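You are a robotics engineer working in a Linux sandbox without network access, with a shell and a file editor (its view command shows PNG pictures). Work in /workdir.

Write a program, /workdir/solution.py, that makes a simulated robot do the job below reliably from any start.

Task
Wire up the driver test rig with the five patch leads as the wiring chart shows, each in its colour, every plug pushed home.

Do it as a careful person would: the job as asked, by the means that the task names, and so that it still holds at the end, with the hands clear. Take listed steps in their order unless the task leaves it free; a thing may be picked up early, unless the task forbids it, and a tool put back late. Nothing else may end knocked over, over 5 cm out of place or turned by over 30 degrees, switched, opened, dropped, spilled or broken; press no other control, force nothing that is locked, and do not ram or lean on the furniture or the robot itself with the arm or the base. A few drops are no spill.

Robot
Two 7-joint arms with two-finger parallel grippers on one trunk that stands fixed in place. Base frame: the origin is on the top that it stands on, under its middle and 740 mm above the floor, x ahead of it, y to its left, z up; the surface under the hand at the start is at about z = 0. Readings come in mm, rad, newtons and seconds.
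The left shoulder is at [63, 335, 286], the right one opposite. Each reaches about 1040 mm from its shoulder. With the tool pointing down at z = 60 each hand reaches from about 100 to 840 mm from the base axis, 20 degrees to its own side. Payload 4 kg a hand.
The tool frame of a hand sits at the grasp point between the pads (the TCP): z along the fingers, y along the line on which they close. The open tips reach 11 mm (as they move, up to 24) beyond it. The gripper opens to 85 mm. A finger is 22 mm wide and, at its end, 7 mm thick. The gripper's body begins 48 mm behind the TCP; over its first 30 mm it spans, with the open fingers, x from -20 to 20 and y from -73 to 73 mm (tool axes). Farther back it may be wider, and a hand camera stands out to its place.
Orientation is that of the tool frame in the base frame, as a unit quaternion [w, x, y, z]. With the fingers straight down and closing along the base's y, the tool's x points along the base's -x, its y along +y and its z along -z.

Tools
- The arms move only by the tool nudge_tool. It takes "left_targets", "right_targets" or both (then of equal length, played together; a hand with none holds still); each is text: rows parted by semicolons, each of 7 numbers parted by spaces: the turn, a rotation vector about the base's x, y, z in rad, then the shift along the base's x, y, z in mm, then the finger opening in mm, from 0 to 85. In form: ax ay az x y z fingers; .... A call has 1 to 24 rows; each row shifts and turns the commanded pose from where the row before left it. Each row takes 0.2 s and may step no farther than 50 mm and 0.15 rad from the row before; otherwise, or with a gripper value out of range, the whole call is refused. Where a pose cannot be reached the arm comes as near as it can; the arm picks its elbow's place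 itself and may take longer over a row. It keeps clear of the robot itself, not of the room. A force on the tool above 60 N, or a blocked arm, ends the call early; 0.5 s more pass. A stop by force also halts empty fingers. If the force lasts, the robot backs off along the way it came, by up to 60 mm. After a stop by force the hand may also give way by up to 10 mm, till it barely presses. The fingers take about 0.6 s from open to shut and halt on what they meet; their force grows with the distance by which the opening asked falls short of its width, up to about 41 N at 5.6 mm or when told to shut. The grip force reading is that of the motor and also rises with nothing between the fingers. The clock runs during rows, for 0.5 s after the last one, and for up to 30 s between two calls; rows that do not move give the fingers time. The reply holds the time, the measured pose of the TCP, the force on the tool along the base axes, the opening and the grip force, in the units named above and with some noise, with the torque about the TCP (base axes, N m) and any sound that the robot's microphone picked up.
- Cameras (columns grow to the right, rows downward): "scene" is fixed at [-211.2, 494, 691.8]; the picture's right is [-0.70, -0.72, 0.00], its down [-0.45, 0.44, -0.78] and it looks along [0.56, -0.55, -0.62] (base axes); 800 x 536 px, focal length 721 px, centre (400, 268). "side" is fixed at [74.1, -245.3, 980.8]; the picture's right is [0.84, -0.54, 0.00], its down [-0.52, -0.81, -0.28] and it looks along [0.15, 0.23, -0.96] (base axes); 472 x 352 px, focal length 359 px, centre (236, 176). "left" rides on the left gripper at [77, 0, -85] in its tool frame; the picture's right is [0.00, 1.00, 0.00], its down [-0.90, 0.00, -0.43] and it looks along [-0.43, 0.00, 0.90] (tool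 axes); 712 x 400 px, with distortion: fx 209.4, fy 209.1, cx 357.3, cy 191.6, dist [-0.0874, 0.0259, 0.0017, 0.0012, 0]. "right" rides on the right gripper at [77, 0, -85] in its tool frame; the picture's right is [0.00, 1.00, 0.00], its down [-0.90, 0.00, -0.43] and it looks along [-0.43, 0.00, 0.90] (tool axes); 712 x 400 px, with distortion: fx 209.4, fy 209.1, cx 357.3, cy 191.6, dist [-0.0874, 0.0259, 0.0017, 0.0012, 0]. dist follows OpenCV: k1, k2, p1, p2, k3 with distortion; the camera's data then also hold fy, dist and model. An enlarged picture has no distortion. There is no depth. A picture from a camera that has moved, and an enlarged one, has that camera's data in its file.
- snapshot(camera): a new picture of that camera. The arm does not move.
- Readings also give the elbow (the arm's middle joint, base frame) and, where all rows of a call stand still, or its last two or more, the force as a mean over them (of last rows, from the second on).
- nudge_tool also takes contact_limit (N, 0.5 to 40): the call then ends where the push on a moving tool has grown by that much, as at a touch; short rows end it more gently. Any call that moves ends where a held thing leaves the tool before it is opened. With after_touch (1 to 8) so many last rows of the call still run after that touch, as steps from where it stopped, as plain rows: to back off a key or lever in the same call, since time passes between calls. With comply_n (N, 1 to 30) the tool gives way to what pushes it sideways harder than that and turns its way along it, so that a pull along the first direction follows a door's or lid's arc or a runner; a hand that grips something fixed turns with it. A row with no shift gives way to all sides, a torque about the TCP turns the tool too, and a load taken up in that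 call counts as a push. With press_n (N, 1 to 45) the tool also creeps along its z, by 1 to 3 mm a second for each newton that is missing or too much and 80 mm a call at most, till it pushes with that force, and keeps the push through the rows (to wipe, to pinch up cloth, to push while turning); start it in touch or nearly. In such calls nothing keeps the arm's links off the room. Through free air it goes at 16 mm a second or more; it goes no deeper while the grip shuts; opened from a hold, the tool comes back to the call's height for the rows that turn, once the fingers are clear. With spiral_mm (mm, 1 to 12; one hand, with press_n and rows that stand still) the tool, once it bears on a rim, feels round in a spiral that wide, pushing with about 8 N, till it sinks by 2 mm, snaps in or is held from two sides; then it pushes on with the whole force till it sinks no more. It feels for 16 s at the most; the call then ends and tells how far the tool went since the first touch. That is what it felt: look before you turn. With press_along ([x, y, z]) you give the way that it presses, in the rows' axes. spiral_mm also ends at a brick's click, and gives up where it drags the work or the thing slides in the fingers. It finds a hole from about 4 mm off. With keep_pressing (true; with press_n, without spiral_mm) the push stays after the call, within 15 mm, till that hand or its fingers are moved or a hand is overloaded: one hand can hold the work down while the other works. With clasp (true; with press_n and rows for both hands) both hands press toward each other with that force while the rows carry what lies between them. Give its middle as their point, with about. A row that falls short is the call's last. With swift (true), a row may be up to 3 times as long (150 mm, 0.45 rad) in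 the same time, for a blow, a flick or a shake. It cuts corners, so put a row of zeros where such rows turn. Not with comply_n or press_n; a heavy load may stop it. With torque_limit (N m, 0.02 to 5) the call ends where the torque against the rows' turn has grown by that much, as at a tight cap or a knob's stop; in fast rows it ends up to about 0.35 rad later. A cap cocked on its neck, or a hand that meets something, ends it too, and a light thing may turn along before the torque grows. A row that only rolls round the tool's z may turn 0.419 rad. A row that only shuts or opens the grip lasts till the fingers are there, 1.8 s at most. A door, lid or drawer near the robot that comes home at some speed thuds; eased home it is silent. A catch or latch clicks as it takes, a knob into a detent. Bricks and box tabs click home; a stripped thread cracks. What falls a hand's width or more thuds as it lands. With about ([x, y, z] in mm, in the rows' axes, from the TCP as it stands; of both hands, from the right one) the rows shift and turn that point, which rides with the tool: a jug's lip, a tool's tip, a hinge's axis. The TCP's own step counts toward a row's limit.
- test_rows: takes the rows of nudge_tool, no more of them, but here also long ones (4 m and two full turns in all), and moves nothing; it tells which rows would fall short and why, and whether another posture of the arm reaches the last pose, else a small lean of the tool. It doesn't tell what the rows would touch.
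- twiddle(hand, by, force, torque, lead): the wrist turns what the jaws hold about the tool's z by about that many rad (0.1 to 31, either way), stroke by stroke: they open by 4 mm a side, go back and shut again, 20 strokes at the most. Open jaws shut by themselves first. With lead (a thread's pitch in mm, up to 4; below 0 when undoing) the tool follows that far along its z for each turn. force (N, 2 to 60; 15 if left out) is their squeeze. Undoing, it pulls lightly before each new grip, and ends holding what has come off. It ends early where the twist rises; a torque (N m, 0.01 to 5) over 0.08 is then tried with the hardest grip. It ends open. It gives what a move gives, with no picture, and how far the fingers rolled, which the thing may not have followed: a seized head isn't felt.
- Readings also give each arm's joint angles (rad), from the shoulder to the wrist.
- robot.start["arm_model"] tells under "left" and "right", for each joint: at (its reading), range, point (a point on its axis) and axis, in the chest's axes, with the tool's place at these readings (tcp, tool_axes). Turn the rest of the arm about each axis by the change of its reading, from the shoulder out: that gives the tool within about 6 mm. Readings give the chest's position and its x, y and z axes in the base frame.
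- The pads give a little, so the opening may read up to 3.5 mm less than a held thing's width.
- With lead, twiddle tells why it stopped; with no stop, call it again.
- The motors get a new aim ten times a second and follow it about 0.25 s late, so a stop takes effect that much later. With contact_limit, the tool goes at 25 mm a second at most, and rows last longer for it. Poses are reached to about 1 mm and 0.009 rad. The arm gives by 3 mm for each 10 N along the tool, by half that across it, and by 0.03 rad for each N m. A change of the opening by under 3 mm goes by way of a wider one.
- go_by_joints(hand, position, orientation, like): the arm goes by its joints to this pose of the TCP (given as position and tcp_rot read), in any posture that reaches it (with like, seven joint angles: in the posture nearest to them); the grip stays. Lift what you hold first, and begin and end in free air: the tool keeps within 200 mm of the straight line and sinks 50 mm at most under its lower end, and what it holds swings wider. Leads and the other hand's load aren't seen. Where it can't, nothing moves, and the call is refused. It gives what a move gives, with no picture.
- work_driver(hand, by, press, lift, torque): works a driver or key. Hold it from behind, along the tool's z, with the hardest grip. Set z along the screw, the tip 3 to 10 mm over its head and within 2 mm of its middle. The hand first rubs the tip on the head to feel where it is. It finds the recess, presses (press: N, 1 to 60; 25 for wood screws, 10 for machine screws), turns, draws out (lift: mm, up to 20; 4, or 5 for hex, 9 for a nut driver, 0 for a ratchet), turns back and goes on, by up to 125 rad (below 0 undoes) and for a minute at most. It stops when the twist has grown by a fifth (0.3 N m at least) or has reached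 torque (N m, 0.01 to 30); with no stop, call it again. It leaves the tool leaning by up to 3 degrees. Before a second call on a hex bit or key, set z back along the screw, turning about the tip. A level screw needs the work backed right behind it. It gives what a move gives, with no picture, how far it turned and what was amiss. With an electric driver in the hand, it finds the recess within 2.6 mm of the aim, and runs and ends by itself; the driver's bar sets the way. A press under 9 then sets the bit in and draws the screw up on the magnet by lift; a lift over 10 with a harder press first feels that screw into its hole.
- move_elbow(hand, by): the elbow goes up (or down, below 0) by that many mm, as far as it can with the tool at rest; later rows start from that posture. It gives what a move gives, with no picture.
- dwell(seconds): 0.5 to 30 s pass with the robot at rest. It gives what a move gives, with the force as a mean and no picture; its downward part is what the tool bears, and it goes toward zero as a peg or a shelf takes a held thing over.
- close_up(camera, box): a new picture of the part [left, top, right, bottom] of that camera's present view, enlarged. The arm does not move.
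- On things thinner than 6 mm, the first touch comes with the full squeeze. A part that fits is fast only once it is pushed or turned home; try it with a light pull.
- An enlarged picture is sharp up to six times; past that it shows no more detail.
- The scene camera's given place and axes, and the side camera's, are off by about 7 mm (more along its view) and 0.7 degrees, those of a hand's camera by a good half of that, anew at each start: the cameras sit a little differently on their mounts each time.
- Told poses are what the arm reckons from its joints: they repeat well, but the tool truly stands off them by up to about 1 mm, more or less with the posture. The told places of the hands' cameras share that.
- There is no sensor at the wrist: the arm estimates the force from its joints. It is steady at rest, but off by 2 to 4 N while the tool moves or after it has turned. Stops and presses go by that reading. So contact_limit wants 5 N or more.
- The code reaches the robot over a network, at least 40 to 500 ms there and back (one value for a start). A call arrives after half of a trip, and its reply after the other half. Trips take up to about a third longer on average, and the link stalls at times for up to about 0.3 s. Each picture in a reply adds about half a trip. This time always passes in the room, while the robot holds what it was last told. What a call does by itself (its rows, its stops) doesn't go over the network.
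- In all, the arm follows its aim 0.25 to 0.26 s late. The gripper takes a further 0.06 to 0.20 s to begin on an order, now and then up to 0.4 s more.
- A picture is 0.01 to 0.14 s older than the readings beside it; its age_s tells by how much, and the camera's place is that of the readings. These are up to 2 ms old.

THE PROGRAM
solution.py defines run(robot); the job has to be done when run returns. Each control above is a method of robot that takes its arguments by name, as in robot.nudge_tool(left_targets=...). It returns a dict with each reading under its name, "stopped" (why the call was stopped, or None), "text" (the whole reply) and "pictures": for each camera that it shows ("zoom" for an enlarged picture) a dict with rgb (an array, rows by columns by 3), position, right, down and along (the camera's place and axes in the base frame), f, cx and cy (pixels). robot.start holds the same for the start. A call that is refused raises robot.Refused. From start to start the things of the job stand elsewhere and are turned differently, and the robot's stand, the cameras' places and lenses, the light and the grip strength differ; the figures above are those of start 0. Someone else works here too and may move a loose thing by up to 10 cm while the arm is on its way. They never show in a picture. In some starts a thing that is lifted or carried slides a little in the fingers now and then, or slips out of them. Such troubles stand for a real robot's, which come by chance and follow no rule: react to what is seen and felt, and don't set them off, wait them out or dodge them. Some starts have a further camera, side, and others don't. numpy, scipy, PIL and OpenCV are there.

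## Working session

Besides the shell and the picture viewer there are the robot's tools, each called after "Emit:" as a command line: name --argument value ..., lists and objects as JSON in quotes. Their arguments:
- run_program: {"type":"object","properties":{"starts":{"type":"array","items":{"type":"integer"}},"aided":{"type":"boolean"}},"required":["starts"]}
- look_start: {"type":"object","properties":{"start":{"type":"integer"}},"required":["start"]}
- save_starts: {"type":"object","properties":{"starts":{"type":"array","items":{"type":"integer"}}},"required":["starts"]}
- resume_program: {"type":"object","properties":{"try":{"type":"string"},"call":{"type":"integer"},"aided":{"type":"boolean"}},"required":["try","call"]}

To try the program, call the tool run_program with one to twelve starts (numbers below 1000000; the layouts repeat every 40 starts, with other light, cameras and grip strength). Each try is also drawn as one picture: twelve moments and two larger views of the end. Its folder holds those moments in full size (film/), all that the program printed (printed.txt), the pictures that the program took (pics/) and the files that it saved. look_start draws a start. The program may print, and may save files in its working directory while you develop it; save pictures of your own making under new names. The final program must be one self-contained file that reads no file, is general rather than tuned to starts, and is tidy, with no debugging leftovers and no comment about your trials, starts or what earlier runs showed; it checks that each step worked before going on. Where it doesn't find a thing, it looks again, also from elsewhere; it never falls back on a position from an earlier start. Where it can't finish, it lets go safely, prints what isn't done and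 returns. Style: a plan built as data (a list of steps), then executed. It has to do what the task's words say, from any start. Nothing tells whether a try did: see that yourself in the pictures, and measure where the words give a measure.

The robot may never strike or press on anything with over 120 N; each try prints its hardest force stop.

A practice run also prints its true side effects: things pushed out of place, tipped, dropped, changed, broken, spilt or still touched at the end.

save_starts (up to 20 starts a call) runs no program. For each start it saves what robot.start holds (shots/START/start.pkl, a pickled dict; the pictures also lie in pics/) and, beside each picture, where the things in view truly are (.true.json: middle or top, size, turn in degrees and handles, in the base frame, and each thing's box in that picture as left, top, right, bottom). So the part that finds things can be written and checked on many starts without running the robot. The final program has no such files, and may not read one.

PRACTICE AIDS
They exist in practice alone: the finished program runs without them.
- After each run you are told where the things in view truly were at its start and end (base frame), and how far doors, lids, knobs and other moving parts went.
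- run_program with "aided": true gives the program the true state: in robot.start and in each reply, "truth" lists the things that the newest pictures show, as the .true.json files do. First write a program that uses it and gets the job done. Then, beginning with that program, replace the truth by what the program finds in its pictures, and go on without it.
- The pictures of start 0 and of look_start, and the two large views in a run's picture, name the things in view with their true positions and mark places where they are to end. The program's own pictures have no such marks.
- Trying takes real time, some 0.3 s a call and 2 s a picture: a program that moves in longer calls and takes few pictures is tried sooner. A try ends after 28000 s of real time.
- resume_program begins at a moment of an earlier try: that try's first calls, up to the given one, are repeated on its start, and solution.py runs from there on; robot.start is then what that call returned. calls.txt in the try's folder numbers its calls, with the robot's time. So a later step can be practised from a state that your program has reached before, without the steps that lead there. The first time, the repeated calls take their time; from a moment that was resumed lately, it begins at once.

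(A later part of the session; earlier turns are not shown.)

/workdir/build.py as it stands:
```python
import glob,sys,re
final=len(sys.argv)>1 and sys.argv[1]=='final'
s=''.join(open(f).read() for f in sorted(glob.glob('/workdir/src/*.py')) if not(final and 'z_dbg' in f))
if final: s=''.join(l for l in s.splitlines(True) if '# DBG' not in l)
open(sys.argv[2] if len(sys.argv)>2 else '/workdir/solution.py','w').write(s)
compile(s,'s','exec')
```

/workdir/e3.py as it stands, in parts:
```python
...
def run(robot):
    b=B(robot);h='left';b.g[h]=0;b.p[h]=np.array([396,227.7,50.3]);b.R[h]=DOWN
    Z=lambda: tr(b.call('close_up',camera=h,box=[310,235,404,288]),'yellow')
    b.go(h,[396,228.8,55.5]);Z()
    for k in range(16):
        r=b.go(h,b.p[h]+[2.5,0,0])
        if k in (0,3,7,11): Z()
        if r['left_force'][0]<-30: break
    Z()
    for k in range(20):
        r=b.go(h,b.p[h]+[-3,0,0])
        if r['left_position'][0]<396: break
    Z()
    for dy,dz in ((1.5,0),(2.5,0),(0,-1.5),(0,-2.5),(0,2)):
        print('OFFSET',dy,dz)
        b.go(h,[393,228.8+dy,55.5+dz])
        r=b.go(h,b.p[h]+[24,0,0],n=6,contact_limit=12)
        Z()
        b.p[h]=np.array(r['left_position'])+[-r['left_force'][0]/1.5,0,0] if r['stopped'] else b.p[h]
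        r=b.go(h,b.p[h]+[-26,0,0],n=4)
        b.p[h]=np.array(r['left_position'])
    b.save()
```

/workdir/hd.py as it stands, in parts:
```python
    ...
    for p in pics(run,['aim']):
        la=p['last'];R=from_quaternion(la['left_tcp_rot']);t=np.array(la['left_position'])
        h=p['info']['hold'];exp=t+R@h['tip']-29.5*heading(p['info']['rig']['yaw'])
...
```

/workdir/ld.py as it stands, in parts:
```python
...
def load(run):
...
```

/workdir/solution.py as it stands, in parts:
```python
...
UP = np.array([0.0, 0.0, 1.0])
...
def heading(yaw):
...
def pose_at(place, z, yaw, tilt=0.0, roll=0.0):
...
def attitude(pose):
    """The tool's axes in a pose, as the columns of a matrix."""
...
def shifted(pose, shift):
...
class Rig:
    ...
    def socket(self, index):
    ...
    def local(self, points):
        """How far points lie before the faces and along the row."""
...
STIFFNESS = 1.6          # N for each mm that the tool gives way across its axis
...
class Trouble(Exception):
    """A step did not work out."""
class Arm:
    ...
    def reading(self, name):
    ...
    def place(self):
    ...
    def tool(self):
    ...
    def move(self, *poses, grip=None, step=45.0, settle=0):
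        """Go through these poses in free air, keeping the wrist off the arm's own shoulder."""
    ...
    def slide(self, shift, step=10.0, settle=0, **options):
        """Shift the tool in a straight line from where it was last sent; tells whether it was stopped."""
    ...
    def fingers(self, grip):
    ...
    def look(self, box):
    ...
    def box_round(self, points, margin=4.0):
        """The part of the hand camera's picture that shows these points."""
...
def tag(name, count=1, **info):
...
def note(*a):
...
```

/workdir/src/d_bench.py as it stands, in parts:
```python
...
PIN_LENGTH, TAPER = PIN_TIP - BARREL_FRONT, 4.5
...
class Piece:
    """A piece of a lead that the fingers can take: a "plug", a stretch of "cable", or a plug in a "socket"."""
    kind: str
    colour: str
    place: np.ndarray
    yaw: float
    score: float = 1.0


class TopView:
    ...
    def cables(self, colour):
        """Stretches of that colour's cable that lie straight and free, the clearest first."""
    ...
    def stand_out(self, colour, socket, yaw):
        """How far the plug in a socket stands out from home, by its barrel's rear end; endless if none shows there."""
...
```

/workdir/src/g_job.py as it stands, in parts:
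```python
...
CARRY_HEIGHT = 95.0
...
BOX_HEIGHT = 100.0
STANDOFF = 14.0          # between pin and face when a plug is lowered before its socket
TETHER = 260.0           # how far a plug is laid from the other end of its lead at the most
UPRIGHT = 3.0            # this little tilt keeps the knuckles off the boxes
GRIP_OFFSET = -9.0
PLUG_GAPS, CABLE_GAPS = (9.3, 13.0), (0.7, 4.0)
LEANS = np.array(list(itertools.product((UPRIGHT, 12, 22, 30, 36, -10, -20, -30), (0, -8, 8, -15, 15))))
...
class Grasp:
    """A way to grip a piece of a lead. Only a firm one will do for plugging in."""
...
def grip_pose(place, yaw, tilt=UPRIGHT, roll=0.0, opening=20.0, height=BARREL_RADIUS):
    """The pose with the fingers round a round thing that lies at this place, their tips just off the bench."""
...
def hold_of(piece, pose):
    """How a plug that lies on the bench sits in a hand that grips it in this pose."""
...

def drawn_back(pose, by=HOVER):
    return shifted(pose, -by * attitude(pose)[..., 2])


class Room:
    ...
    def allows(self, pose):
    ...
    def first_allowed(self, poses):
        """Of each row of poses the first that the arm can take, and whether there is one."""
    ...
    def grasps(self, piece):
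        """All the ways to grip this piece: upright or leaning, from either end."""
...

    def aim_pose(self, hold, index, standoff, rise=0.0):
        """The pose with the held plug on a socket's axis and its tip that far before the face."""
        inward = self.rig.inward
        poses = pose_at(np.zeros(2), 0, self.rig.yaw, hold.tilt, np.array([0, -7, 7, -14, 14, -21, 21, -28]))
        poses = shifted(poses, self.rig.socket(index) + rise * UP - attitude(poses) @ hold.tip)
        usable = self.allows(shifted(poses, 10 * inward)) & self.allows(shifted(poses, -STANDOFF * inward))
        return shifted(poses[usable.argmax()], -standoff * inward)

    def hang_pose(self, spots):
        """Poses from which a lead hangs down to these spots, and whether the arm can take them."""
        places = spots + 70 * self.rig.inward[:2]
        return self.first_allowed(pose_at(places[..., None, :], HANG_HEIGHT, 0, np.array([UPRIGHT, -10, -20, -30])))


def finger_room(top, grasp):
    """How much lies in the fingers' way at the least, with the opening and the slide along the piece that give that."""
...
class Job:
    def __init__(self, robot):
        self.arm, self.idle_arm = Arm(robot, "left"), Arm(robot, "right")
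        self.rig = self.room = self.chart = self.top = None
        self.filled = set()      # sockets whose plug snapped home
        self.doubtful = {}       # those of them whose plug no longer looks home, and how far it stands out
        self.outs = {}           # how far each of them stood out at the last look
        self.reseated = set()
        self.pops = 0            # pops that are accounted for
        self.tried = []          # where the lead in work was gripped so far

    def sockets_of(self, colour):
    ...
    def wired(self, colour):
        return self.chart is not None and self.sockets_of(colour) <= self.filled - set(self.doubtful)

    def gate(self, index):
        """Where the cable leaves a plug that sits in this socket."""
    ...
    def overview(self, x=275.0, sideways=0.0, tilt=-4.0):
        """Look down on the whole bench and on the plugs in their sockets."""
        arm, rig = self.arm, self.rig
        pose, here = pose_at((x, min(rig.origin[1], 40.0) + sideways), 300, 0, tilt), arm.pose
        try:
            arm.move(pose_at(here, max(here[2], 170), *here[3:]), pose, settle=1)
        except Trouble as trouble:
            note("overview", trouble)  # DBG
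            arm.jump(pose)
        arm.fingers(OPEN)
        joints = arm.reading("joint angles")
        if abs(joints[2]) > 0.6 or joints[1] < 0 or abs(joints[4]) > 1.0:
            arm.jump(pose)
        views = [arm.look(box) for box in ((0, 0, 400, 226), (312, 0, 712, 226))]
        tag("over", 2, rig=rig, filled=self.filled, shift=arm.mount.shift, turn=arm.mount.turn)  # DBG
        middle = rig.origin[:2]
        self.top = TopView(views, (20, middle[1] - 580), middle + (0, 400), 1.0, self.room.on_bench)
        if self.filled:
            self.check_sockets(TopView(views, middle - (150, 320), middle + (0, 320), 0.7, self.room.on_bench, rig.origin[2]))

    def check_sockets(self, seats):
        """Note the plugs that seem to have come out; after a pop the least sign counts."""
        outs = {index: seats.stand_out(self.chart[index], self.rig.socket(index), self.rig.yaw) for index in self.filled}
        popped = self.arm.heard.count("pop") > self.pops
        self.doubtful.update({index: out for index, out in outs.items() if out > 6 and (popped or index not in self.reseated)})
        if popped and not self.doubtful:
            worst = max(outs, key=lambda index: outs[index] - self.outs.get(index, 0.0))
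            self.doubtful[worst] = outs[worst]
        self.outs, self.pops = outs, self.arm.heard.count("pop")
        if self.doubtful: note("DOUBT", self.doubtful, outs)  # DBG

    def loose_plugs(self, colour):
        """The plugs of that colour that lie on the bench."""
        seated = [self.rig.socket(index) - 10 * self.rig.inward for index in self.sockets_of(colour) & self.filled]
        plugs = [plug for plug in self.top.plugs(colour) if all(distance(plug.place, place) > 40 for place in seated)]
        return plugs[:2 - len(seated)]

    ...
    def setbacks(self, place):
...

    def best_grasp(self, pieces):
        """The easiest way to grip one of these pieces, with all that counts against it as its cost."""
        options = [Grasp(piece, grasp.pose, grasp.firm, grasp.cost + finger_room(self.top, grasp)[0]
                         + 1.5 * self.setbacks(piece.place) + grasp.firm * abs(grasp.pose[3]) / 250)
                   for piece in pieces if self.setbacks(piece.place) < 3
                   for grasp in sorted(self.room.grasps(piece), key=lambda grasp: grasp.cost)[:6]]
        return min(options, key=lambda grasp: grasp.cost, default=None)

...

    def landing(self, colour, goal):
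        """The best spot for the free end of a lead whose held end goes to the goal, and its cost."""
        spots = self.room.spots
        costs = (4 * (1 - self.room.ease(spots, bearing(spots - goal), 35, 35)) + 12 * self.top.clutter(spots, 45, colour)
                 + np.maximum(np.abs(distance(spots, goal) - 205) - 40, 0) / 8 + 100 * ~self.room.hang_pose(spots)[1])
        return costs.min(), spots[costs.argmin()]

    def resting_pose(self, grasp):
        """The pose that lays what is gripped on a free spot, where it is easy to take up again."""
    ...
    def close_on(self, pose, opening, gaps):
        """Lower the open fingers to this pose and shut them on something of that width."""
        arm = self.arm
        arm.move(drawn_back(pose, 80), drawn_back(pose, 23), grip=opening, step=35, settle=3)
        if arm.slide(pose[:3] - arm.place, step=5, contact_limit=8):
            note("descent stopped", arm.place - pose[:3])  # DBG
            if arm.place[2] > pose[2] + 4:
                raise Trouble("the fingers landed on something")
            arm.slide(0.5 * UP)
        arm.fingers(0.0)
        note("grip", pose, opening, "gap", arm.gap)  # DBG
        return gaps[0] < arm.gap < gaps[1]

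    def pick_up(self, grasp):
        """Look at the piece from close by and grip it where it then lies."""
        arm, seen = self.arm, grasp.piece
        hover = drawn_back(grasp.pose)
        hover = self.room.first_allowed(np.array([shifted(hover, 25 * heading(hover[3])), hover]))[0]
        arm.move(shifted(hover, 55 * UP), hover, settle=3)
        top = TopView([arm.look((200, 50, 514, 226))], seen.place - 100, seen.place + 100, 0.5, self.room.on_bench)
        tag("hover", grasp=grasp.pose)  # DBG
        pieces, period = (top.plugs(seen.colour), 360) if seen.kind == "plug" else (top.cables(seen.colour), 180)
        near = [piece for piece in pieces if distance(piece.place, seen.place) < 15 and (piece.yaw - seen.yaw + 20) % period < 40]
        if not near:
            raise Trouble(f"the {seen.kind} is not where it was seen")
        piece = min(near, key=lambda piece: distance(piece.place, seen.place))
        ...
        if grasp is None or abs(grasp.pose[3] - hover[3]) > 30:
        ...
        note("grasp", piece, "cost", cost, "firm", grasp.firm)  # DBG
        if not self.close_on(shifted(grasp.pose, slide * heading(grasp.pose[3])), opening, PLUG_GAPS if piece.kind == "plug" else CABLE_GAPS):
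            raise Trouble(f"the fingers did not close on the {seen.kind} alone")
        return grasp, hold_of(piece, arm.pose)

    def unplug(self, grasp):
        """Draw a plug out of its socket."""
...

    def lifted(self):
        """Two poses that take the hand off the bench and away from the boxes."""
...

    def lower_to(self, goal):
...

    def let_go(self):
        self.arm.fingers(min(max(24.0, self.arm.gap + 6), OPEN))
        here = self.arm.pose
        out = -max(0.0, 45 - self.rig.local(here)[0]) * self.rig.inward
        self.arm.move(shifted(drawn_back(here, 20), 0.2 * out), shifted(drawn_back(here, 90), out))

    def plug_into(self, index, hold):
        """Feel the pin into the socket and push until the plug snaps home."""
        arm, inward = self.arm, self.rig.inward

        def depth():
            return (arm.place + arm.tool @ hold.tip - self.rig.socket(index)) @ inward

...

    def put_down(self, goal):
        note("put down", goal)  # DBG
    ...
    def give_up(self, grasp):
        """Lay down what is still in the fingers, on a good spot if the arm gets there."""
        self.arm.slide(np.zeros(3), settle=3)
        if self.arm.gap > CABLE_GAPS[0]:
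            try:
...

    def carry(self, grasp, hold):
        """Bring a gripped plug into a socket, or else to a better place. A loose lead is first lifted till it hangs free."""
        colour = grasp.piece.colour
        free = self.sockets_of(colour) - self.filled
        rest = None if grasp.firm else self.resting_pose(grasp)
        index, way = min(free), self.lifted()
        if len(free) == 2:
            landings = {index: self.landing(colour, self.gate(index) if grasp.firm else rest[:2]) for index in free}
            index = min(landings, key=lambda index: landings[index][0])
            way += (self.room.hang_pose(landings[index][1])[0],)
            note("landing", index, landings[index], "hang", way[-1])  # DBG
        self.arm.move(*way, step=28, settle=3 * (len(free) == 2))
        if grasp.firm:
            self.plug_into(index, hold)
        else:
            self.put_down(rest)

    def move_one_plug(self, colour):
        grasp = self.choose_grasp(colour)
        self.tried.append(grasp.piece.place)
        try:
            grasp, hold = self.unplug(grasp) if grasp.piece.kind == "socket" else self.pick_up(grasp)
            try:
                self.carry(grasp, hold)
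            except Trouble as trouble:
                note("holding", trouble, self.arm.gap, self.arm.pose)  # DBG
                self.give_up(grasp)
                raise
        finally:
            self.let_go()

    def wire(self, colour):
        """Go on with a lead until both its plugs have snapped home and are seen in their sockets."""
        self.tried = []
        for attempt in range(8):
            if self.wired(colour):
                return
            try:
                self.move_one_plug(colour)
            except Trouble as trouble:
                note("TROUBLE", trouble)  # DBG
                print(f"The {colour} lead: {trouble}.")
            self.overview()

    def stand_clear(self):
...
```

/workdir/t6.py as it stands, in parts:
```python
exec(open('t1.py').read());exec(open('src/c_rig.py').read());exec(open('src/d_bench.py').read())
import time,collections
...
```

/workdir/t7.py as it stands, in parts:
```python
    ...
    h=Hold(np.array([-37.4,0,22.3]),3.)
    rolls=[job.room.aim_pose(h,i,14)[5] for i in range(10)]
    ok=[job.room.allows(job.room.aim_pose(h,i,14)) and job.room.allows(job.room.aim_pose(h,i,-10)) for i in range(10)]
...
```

View /workdir/tmp/a.png

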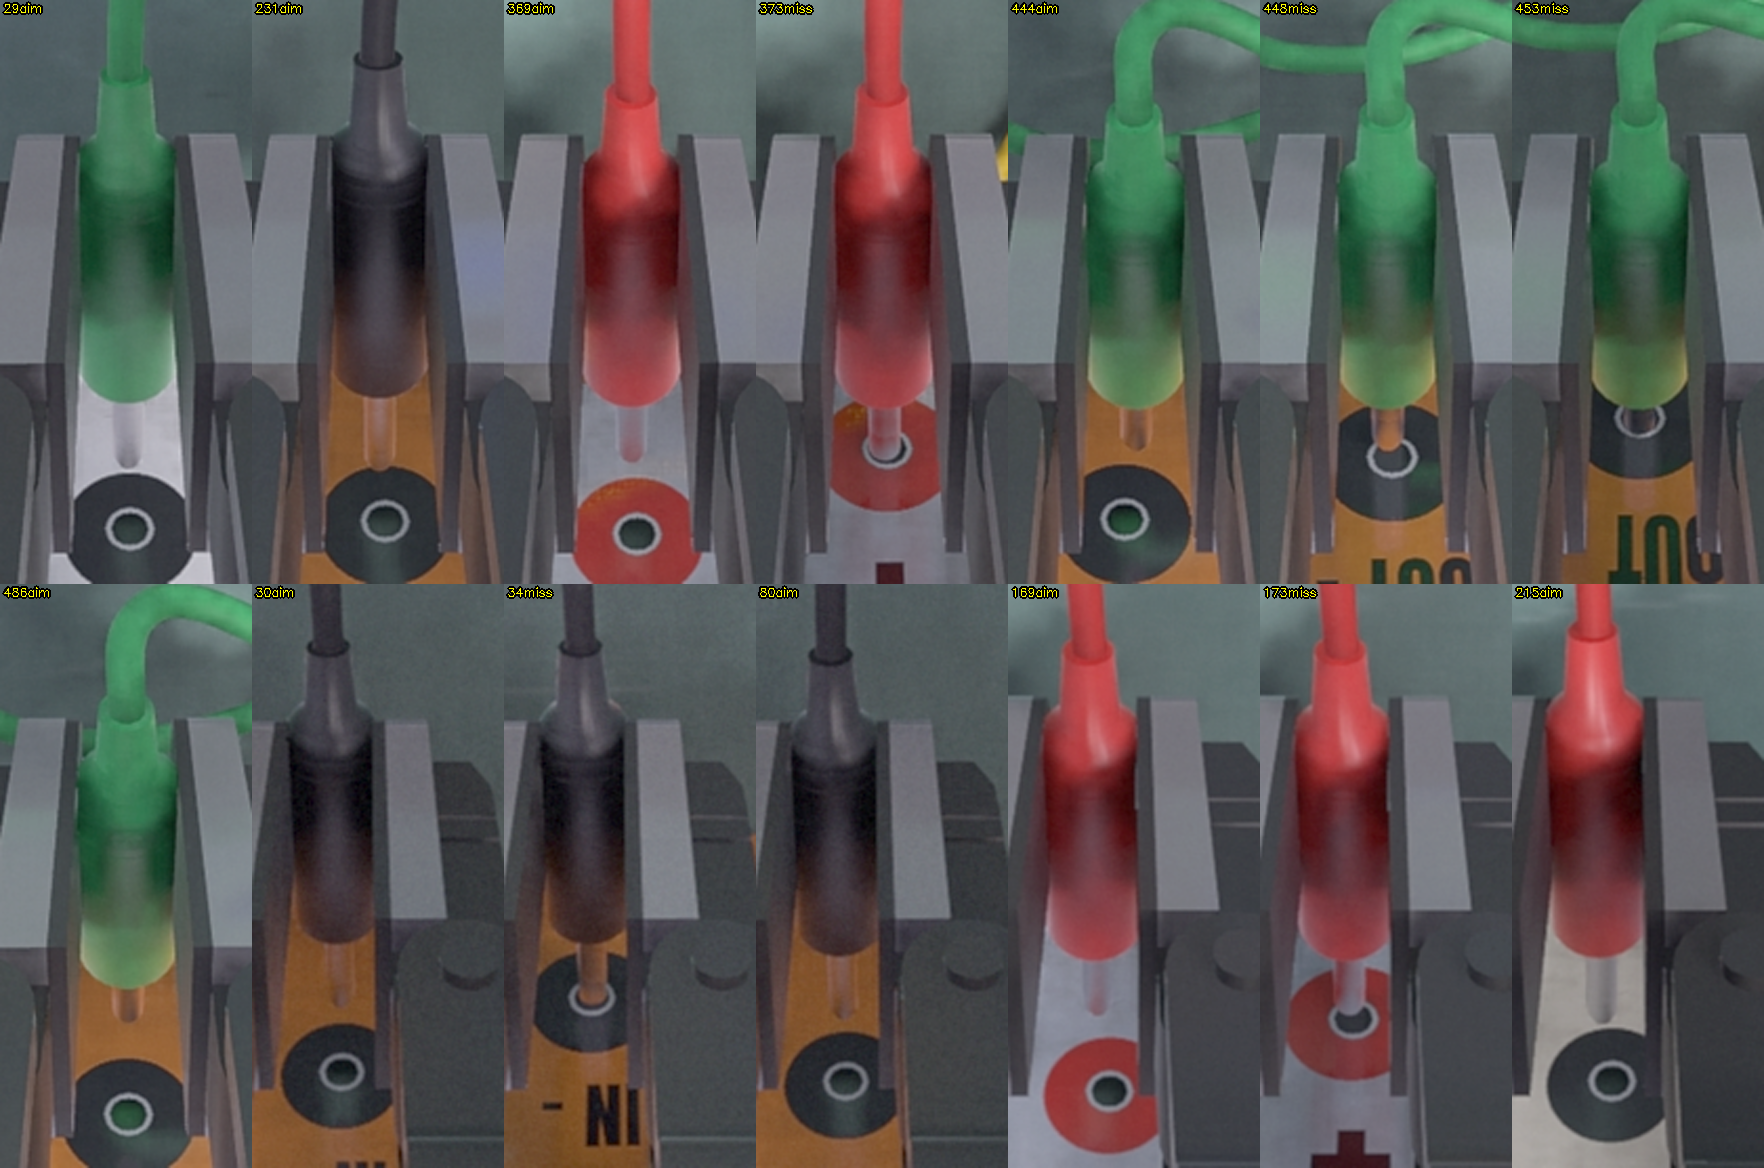

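```bash
cd /workdir && cat > en.py <<'E'
import sys,re
from ld import *
for run in sys.argv[1:]:
    st,L=load(run)
    for i,e in enumerate(L):
        if e[2].get('contact_limit')==7:
            r=e[3];p0=np.array(L[i-1][4]['left_position']);p1=np.array(r['left_position'])
            print(run[4:],e[5]['call'],(p1-p0).round(1),np.round(L[i-1][4]['left_force'],1),np.round(r['left_force'],1),str(r['stopped'])[:150].replace('(left hand): the force on the tool',''),r.get('heard',''))
E
python3 en.py 011_start2 011_start14 | cut -c1-220;  python3 en.py 011_start22 | tail -22| cut -c1-220
```

```text
start2 33 [ 5.3 -0.3  0.7] [ 1.1 -3.5 -3.4] [-0.7  1.2  0.1] stopped in row 5  changed by as much as was asked; the commanded pose now lies on the row's line, as far along as th 
start2 38 [12.2  0.2 -1.6] [ 0.  -0.5 -1.2] [-2.7 -2.  -2.1] None 
start2 83 [ 5.1 -0.3  0.8] [ 0.6 -3.6 -4.8] [-1.8 -0.1 -0.1] stopped in row 5  changed by as much as was asked; the commanded pose now lies on the row's line, as far along as th 
start2 88 [12.1  0.3  0. ] [-1.2  0.4 -0.2] [-2.  -0.1  0.7] None 
start2 107 [13.6 -0.6  0. ] [ 0.  -5.4 -5.1] [-1.9  0.6  1.1] None 
start2 126 [12.5 -0.6  0.7] [ 0.8 -5.7 -3.5] [-3.5 -0.6  1.2] None 
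start2 148 [13.  -0.1  1.4] [ 0.9 -6.2 -6.5] [-3.3  2.1  1.4] None 
start2 170 [12.8 -0.2 -1.2] [ 0.1 -4.6 -5.1] [-2.7  0.1 -0.6] None 
start2 189 [12.5  0.   0.8] [ 0.2 -4.  -4.2] [-2.6  0.2  1.6] None 
start2 209 [12.7 -0.1 -0.9] [-0.6 -3.2 -4. ] [-3.6  0.3  0.3] None 
start2 228 [13.9 -0.3  0.2] [ 0.3 -3.7 -5.2] [-1.   0.8  2.2] None 
start2 262 [12.2 -0.3  0.8] [ 0.3 -3.8 -4.1] [-2.8 -0.6  1.6] None 
start2 281 [13.4 -0.4  0.5] [ 1.3 -5.3 -5. ] [-2.5  1.1  1.4] None 
start2 302 [10.3 -0.1  0.5] [-2.2 -1.3 -0.3] [1.5 0.2 0.6] stopped in row 5  changed by as much as was asked; the commanded pose now lies on the row's line, as far along as th 
start14 32 [11.9  0.1  0.4] [ 0.   0.3 -2.4] [-2.6 -0.9  2.3] None 
start14 53 [ 7.6 -0.3  0.1] [-0.9 -2.2 -4.6] [-0.5  1.5  1.6] stopped in row 5  changed by as much as was asked; the commanded pose now lies on the row's line, as far along as th 
start14 58 [11.7  0.7 -2.2] [ 0.9  1.  -1.5] [-4.8 -0.8 -2.4] None 
start14 78 [12.9  0.1  0.2] [-1.4  0.4 -3.6] [-1.5  0.5  1.5] None 
start14 97 [13.1  0.3  0.5] [ 0.7 -2.9 -1.9] [-4.6  1.  -0.8] None 
start14 116 [13.3  0.1  0.8] [-0.5  0.5 -3.2] [-2.7  0.8  0.6] None 
start14 138 [12.7  0.2 -0.5] [ 1.3  1.4 -4. ] [-3.8 -1.2 -0.4] None 
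start14 172 [6.5 0.6 0.1] [-1.8 -0.4 -2.7] [-0.2 -0.5  1.5] stopped in row 5  changed by as much as was asked; the commanded pose now lies on the row's line, as far along as th 
start14 177 [11.2  1.  -0.2] [1.9 0.4 0.6] [-4.6  2.5 -1.6] None 
start14 218 [12.   0.7  0. ] [ 0.2  0.1 -2.9] [-4.1  0.8  0.4] None 
start14 251 [7.1 0.3 0.4] [ 0.1  0.  -3.6] [-1.  -1.  -0.1] stopped in row 5  changed by as much as was asked; the commanded pose now lies on the row's line, as far along as th 
start14 256 [11.8  0.4 -1.4] [-0.1 -1.6 -0.3] [-3.4 -0.4 -3.3] None 
start14 277 [7.5 0.3 0.3] [ 1.4 -0.2 -3.1] [-0.9  0.5  0.9] stopped in row 5  changed by as much as was asked; the commanded pose now lies on the row's line, as far along as th 
start14 282 [11.   0.7 -1.6] [-0.3  0.4 -0.8] [-3.4  1.8 -1.4] None 
start22 286 [10.3  0.6 -0.5] [-6.9  0.1  2.1] [-2.1  0.6  1.2] stopped in row 5  changed by as much as was asked; the commanded pose now lies on the row's line, as far along as th 
start22 291 [ 0.7  0.5 -0.3] [-10.2  -1.   -1.3] [-0.6  1.  -0.5] stopped in row 3  changed by as much as was asked; the commanded pose now lies on the row's line, as far along as th 
start22 296 [ 1.3 -0.7 -0.2] [-7.5  0.4  2. ] [-0.6 -0.6 -3.3] stopped in row 4  changed by as much as was asked; the commanded pose now lies on the row's line, as far along as th 
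start22 318 [10.9  0.6  0. ] [-4.3  2.9  0.7] [-0.2 -0.5 -0.8] stopped in row 5  changed by as much as was asked; the commanded pose now lies on the row's line, as far along as th 
start22 339 [13.2  0.1  0.1] [-3.1  1.5 -4.4] [-3.2 -0.6  3.7] None 
start22 372 [6.4 0.  0.4] [-3.   2.1 -0.1] [ 0.  -1.7  1.4] stopped in row 5  changed by as much as was asked; the commanded pose now lies on the row's line, as far along as th 
start22 377 [ 9.8 -0.1 -1.6] [-0.2 -1.5 -1.4] [-1.   0.4 -1.9] stopped in row 5  changed by as much as was asked; the commanded pose now lies on the row's line, as far along as th 
start22 398 [13.1  0.3  0.5] [-4.1  1.  -2.7] [-4.6 -2.   1.9] None 
start22 418 [13.   0.3 -1.2] [-2.3  0.1  0. ] [-1.5  2.5  0.6] None 
start22 447 [5.1 0.5 0.2] [-2.2 -0.5 -2. ] [-2.6  2.   0.6] stopped in row 5  changed by as much as was asked; the commanded pose now lies on the row's line, as far along as th 
start22 452 [ 9.8  0.8 -0.3] [-2.1  1.4  0.6] [-0.8  0.2 -1.2] stopped in row 5  changed by as much as was asked; the commanded pose now lies on the row's line, as far along as th 
start22 457 [ 4.8 -0.6 -0.8] [ 0.  -0.2  0.3] [-0.7 -0.3 -1.7] stopped in row 5  changed by as much as was asked; the commanded pose now lies on the row's line, as far along as th 
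start22 462 [4.6 0.2 0.1] [-0.7  0.6 -2.4] [ 0.7 -1.8  1.6] stopped in row 5  changed by as much as was asked; the commanded pose now lies on the row's line, as far along as th 
start22 467 [4.7 0.2 0.1] [ 1.  -0.6  1.3] [-0.9 -1.2 -0.4] stopped in row 5  changed by as much as was asked; the commanded pose now lies on the row's line, as far along as th 
start22 489 [ 6.  -0.3  0.4] [-0.9  1.1 -2.1] [-4.4 -1.  -1.8] stopped in row 5  changed by as much as was asked; the commanded pose now lies on the row's line, as far along as th 
start22 494 [ 7.3 -0.4 -0.1] [-0.1 -0.2  0.7] [-1.4 -1.  -1.5] stopped in row 5  changed by as much as was asked; the commanded pose now lies on the row's line, as far along as th 
start22 499 [ 6.1 -0.3 -0.5] [-1.  -1.9 -0.2] [-0.3  0.7 -0.5] stopped in row 5  changed by as much as was asked; the commanded pose now lies on the row's line, as far along as th 
start22 504 [ 9.   0.6 -2.3] [ 1.3  2.3 -1.6] [-1.6 -1.7 -2.4] stopped in row 5  changed by as much as was asked; the commanded pose now lies on the row's line, as far along as th 
start22 509 [ 5.6  0.2 -0.6] [-1.4 -0.3  0.8] [-2.  -0.6  0.1] stopped in row 5  changed by as much as was asked; the commanded pose now lies on the row's line, as far along as th 
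start22 531 [ 6.1 -0.8  0. ] [-0.9  0.2 -2. ] [-2.5 -2.2 -0.6] stopped in row 5  changed by as much as was asked; the commanded pose now lies on the row's line, as far along as th 
start22 536 [ 5.8 -0.5 -0.2] [-1.5  0.6 -0.3] [-0.5 -3.3 -1.7] stopped in row 5  changed by as much as was asked; the commanded pose now lies on the row's line, as far along as th 
start22 541 [12.2 -0.5 -0.7] [ 0.6 -0.4  1.7] [-4.4  0.7 -1.2] None 
```

```bash
cd /workdir && python3 - <<'E'
s=open('src/g_job.py').read()
def rep(a,b,n=1):
    global s
    assert s.count(a)==n,(a,s.count(a))
    s=s.replace(a,b)
def between(a,b,new):
    global s
    i=s.index(a);j=s.index(b,i)
    s=s[:i]+new+s[j:]
between('    def aim_pose(','    def hang_pose(','''    def aim_pose(self, hold, index, standoff=0.0):
        """The pose with the held plug on a socket's axis and its tip that far before the face; None if out of reach."""
        inward = self.rig.inward
        poses = pose_at(np.zeros(2), 0, self.rig.yaw, hold.tilt, np.array([0, -7, 7, -14, 14, -21, 21, -28]))
        poses = shifted(poses, self.rig.socket(index) - attitude(poses) @ hold.tip)
        usable = self.allows(shifted(poses, 10 * inward)) & self.allows(shifted(poses, -STANDOFF * inward))
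        return shifted(poses[usable.argmax()], -standoff * inward) if usable.any() else None

''')
rep('''def drawn_back(pose''','''def usual_hold(tilt=UPRIGHT):
    return hold_of(Piece("plug", "", np.zeros(2), 0.0), grip_pose(np.array([GRIP_OFFSET + tilt / 7, 0.0]), 0.0, tilt))


def drawn_back(pose''')
between('        self.doubtful = {} ','        self.pops = 0','''        self.doubtful = set()    # sockets that look otherwise than that tells
        self.felt = set()        # sockets where the fingers have settled such a doubt
        self.outs = {}           # how far each socket's plug stood out at the last look
''')
rep('self.filled - set(self.doubtful)','self.filled - self.doubtful')
rep('''        if self.filled:
            self.check_sockets(''','''        self.check_sockets(''')
between('    def check_sockets(','    def loose_plugs(','''    def check_sockets(self, seats):
        """Note where a plug is missing from its socket or hangs in one; after a pop, the one that moved most."""
        outs = {index: seats.stand_out(colour, self.rig.socket(index), self.rig.yaw) for index, colour in enumerate(self.chart)}
        pops = self.arm.heard.count("pop")
        if pops > self.pops and self.filled:
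            self.felt.clear()
            self.doubtful.add(max(self.filled, key=lambda index: outs[index] - min(self.outs[index], 4.0)))
        self.doubtful |= {index for index, out in outs.items() if (out < math.inf) != (index in self.filled)} - self.felt
        self.outs, self.pops = outs, pops
        if self.doubtful: note("DOUBT", self.doubtful, outs)  # DBG

''')
between('    def best_grasp(','    def landing(','''    def open_sockets(self, colour, hold):
        """The empty sockets of that colour that a plug so held can be brought into."""
        return [index for index in sorted(self.sockets_of(colour) - self.filled) if self.room.aim_pose(hold, index) is not None]

    def best_grasp(self, pieces):
        """The easiest way to grip one of these pieces, with all that counts against it as its cost."""
        options = []
        for piece in pieces:
            for grasp in sorted(self.room.grasps(piece), key=lambda grasp: grasp.cost)[:6 * (self.setbacks(piece.place) < 3)]:
                grasp.cost += finger_room(self.top, grasp)[0] + 1.5 * self.setbacks(piece.place)
                if grasp.firm:
                    grasp.cost += abs(grasp.pose[3]) / 250 + 2.0 * (not self.open_sockets(piece.colour, usual_hold(grasp.pose[4])))
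                options.append(grasp)
        return min(options, key=lambda grasp: grasp.cost, default=None)

    def choose_grasp(self, colour):
        """A loose plug if one can be had; else the cable of a loose lead. None if the lead is fast by its other end."""
        for viewpoint in ((250, -170, -4), (330, 110, -14)):
            if not self.loose_plugs(colour):
                self.overview(*viewpoint)
        grasp = self.best_grasp(self.loose_plugs(colour))
        note("choose", colour, [(p.place, p.yaw, p.score) for p in self.loose_plugs(colour)], grasp and grasp.cost)  # DBG
        if grasp is not None and grasp.cost < 8:
            return grasp
        if self.sockets_of(colour) & self.filled:
            return None
        grasp = self.best_grasp(self.top.cables(colour)[:40]) or grasp
        if grasp is None:
            raise Trouble("no part of it can be gripped")
        return grasp

''')
rep('''        if not self.close_on(shifted(grasp.pose, slide * heading(grasp.pose[3])), opening, PLUG_GAPS if piece.kind == "plug" else CABLE_GAPS):
            raise Trouble(f"the fingers did not close on the {seen.kind} alone")
        return grasp, hold_of(piece, arm.pose)
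''','''        if not self.close_on(shifted(grasp.pose, slide * heading(grasp.pose[3])), opening, GAPS[piece.kind]):
            raise Trouble(f"the fingers did not close on the {seen.kind} alone")
        grasp.firm &= arm.place[2] < grasp.pose[2] + 2
        return grasp, hold_of(piece, arm.pose)
''')
rep('PLUG_GAPS, CABLE_GAPS = (9.3, 13.0), (0.7, 4.0)','GAPS = {"plug": (9.3, 13.0), "cable": (0.7, 4.0)}')
rep('CABLE_GAPS[0]','GAPS["cable"][0]')
between('    def unplug(','    def lifted(','''    def grip_seated(self, index, out):
        """Grip the plug that stands that far out of a socket; tells whether one was there."""
        pose = self.room.aim_pose(usual_hold(), index, out - PIN_LENGTH)
        self.arm.move(shifted(drawn_back(pose), 55 * UP - 20 * self.rig.inward))
        return self.close_on(pose, 26, GAPS["plug"])

    def settle_doubt(self, index):
        """Feel whether there is a plug in this socket, and push it home."""
        note("FEEL", index)  # DBG
        self.doubtful.discard(index)
        self.felt.add(index)
        out = self.outs[index]
        if not self.grip_seated(index, np.clip(out, 3.0, 10.0) if out < math.inf else 3.0):
            self.filled.discard(index)
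        elif self.push_home(index, usual_hold(), self.arm.heard.count("snap"), (14, 18)):
            self.filled.add(index)
        elif index not in self.filled:
            self.carry(*self.pull_out(index))

    def pull_out(self, index):
        """Draw the gripped plug out of its socket. It slides in the fingers as it comes, so the grip is not firm."""
        note("PULL", index)  # DBG
        self.filled.discard(index)
        self.arm.slide(-(PIN_LENGTH + 26) * self.rig.inward, step=4, settle=2)
        self.pops = self.arm.heard.count("pop")
        return Grasp(Piece("plug", self.chart[index], self.arm.place[:2], self.rig.yaw), self.arm.pose, False, 0.0), usual_hold()

''')
between('    def plug_into(','    def put_down(','''    def depth(self, index, hold):
        """How far the held plug's pin is in the socket."""
        return (self.arm.place + self.arm.tool @ hold.tip - self.rig.socket(index)) @ self.rig.inward

    def push_home(self, index, hold, snaps, forces=(14, 20, 27)):
        """Push harder and harder until one more snap is heard, and ease off again."""
        arm, inward = self.arm, self.rig.inward
        for force in forces:
            way = max(PIN_LENGTH - self.depth(index, hold), 0) + (force + arm.reading("force") @ inward) / STIFFNESS
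            arm.slide(way * inward, step=3, settle=2, contact_limit=force + 8)
            note("push", force, "depth", self.depth(index, hold), arm.reading("force"), arm.state.get("heard"), bool(arm.state["stopped"]))  # DBG
            if arm.heard.count("snap") > snaps:
                break
        for _ in range(3):
            if abs(arm.reading("force") @ inward) > 2.5:
                arm.slide(arm.reading("force") @ inward / STIFFNESS * inward, step=4, settle=2)
        return arm.heard.count("snap") > snaps

    def plug_into(self, index, hold):
        """Feel the pin into the socket and push until the plug snaps home."""
        arm, inward, snaps = self.arm, self.rig.inward, self.arm.heard.count("snap")
        def photo(name):  # DBG
            pts = np.array([[42, 0, 22], [-52, 0, 22], [-40, 0, 5]]) @ arm.tool.T + arm.place  # DBG
            arm.look(arm.box_round(pts)); tag(name, 1, hold=hold, index=index, rig=self.rig, shift=arm.mount.shift, turn=arm.mount.turn)  # DBG
        aim = self.room.aim_pose(hold, index)
        self.lower_to(shifted(aim, -STANDOFF * inward))
        photo("aim")  # DBG
        if arm.gap < GAPS["plug"][0]:
            raise Trouble("the plug has slipped out of the fingers")
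        for rise in (0.5, 4, -3, 7.5, -6.5):
            near = shifted(aim, rise * UP - 5 * inward)
            arm.move(near, step=8, settle=3)
            arm.slide(near[:3] - arm.place, settle=1)
            arm.slide(14 * inward, step=3, contact_limit=12)
            note("enter", index, "rise", rise, "roll", near[5], "depth", self.depth(index, hold), arm.reading("force"), "gap", arm.gap)  # DBG
            if self.depth(index, hold) > 4.0:
                break
            photo("miss")  # DBG
            arm.slide(-(self.depth(index, hold) + 6) * inward)
        else:
            raise Trouble("the pin missed the socket")
        if not self.push_home(index, hold, snaps):
            self.pull_out(index)
            raise Trouble("the plug did not snap home")
        self.filled.add(index)

''')
between('    def carry(','    def wire(','''    def carry(self, grasp, hold):
        """Bring a gripped plug into a socket, or else to a better place.

        A loose lead is first lifted till it hangs free, so that it comes to lie on top of the others.
        Its right socket is better filled first: the hand then turns the other plug without twisting the cable.
        """
        colour = grasp.piece.colour
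        sockets = self.open_sockets(colour, hold) if grasp.firm else []
        rest = None if sockets else self.resting_pose(grasp)
        goals = {index: self.gate(index) for index in sockets} or {None: rest[:2]}
        index, way = next(iter(goals)), self.lifted()
        loose = not self.sockets_of(colour) & self.filled
        if loose:
            landings = {index: self.landing(colour, goal) for index, goal in goals.items()}
            index = min(landings, key=lambda index: landings[index][0] + 1.5 * (index == min(self.sockets_of(colour))))
            way += (self.room.hang_pose(landings[index][1])[0],)
            note("landing", index, landings[index], "hang", way[-1])  # DBG
        try:
            self.arm.move(*way, step=28, settle=3 * loose)
            if sockets:
                self.plug_into(index, hold)
            else:
                self.put_down(rest)
        except Trouble as trouble:
            note("holding", trouble, self.arm.gap, self.arm.pose)  # DBG
            self.give_up(grasp)
            raise

    def advance(self, colour):
        """Do the next thing that this lead needs."""
        for index in self.sockets_of(colour) & self.doubtful:
            return self.settle_doubt(index)
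        grasp = self.choose_grasp(colour)
        if grasp is not None:
            self.tried.append(grasp.piece.place)
            return self.carry(*self.pick_up(grasp))
        for index in self.sockets_of(colour) & self.filled:
            if self.grip_seated(index, 0.0):
                return self.carry(*self.pull_out(index))
            self.filled.discard(index)

''')
rep('''                self.move_one_plug(colour)
            except Trouble as trouble:
                note("TROUBLE", trouble)  # DBG
                print(f"The {colour} lead: {trouble}.")
            self.overview()
''','''                self.advance(colour)
            except Trouble as trouble:
                note("TROUBLE", trouble)  # DBG
                print(f"The {colour} lead: {str(trouble)[:75]}.")
            self.let_go()
            self.overview()
''')
between('    def let_go(','    def depth(','''    def let_go(self):
        """Open the fingers and draw them straight back, if they are down among the leads."""
        arm = self.arm
        if arm.grip == 0:
            arm.fingers(max(24.0, arm.gap + 6))
        if arm.place[2] < CARRY_HEIGHT:
            out = -max(0.0, 45 - self.rig.local(arm.place)[0]) * self.rig.inward
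            arm.slide(-20 * arm.tool[:, 2] + 0.2 * out, step=20)
            arm.slide(-70 * arm.tool[:, 2] + 0.8 * out, step=40, settle=1)

''')
rep("STANDOFF = 14.0  ","STANDOFF = 45.0  ")
rep("self.allows(shifted(poses, -STANDOFF * inward))","self.allows(shifted(poses, -14 * inward))")
rep("        self.lower_to(shifted(aim, -STANDOFF * inward))\n","""        self.lower_to(self.room.first_allowed(shifted(aim, -np.array([[14], [45], [30], [14]])[1:] * inward))[0] if self.room.allows(shifted(aim, -30 * inward)) else shifted(aim, -14 * inward))
""")
open('src/g_job.py','w').write(s)
s=open('src/d_bench.py').read()
rep('''"""A piece of a lead that the fingers can take: a "plug", a stretch of "cable", or a plug in a "socket"."""''','''"""A piece of a lead that the fingers can take: a "plug" or a stretch of "cable"."""''')
open('src/d_bench.py','w').write(s)
E
python3 build.py && sed -i 's/rolls=\[job.room.aim_pose(h,i,14)\[5\] for i in range(10)\]/h=usual_hold();rolls=[job.room.aim_pose(h,i,14)[5] for i in range(10)]/' t7.py && python3 t7.py | cut -c1-200 | grep -E "^(1|14|6|22) "; sed -n '/def let_go/,/def depth/p' solution.py
```

```text
1 435.5 -87 ['black [ 326. -384.   29.   54.  -10.   -8.] False'] [0, 0, 0, 0, 0, 0, 0, 0, -7, -14] 
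6 385.5 -37 ['red [143. 164.  29.  98.  12.   8.] True']  
14 385.5 113 ['red [219. 361.  29. 104.  36.   8.] False', 'yellow [129. 181.  28. 110.  22.   0.] False', 'blue [305. 288.  27.  98.  12.   0.] True']  
22 435.5 63 ['red [122. 254.  27.  90.  36.   0.] False']  
    def let_go(self):
        """Open the fingers and draw them straight back, if they are down among the leads."""
        arm = self.arm
        if arm.grip == 0:
            arm.fingers(max(24.0, arm.gap + 6))
        if arm.place[2] < CARRY_HEIGHT:
            out = -max(0.0, 45 - self.rig.local(arm.place)[0]) * self.rig.inward
            arm.slide(-20 * arm.tool[:, 2] + 0.2 * out, step=20)
            arm.slide(-70 * arm.tool[:, 2] + 0.8 * out, step=40, settle=1)

    def depth(self, index, hold):
```

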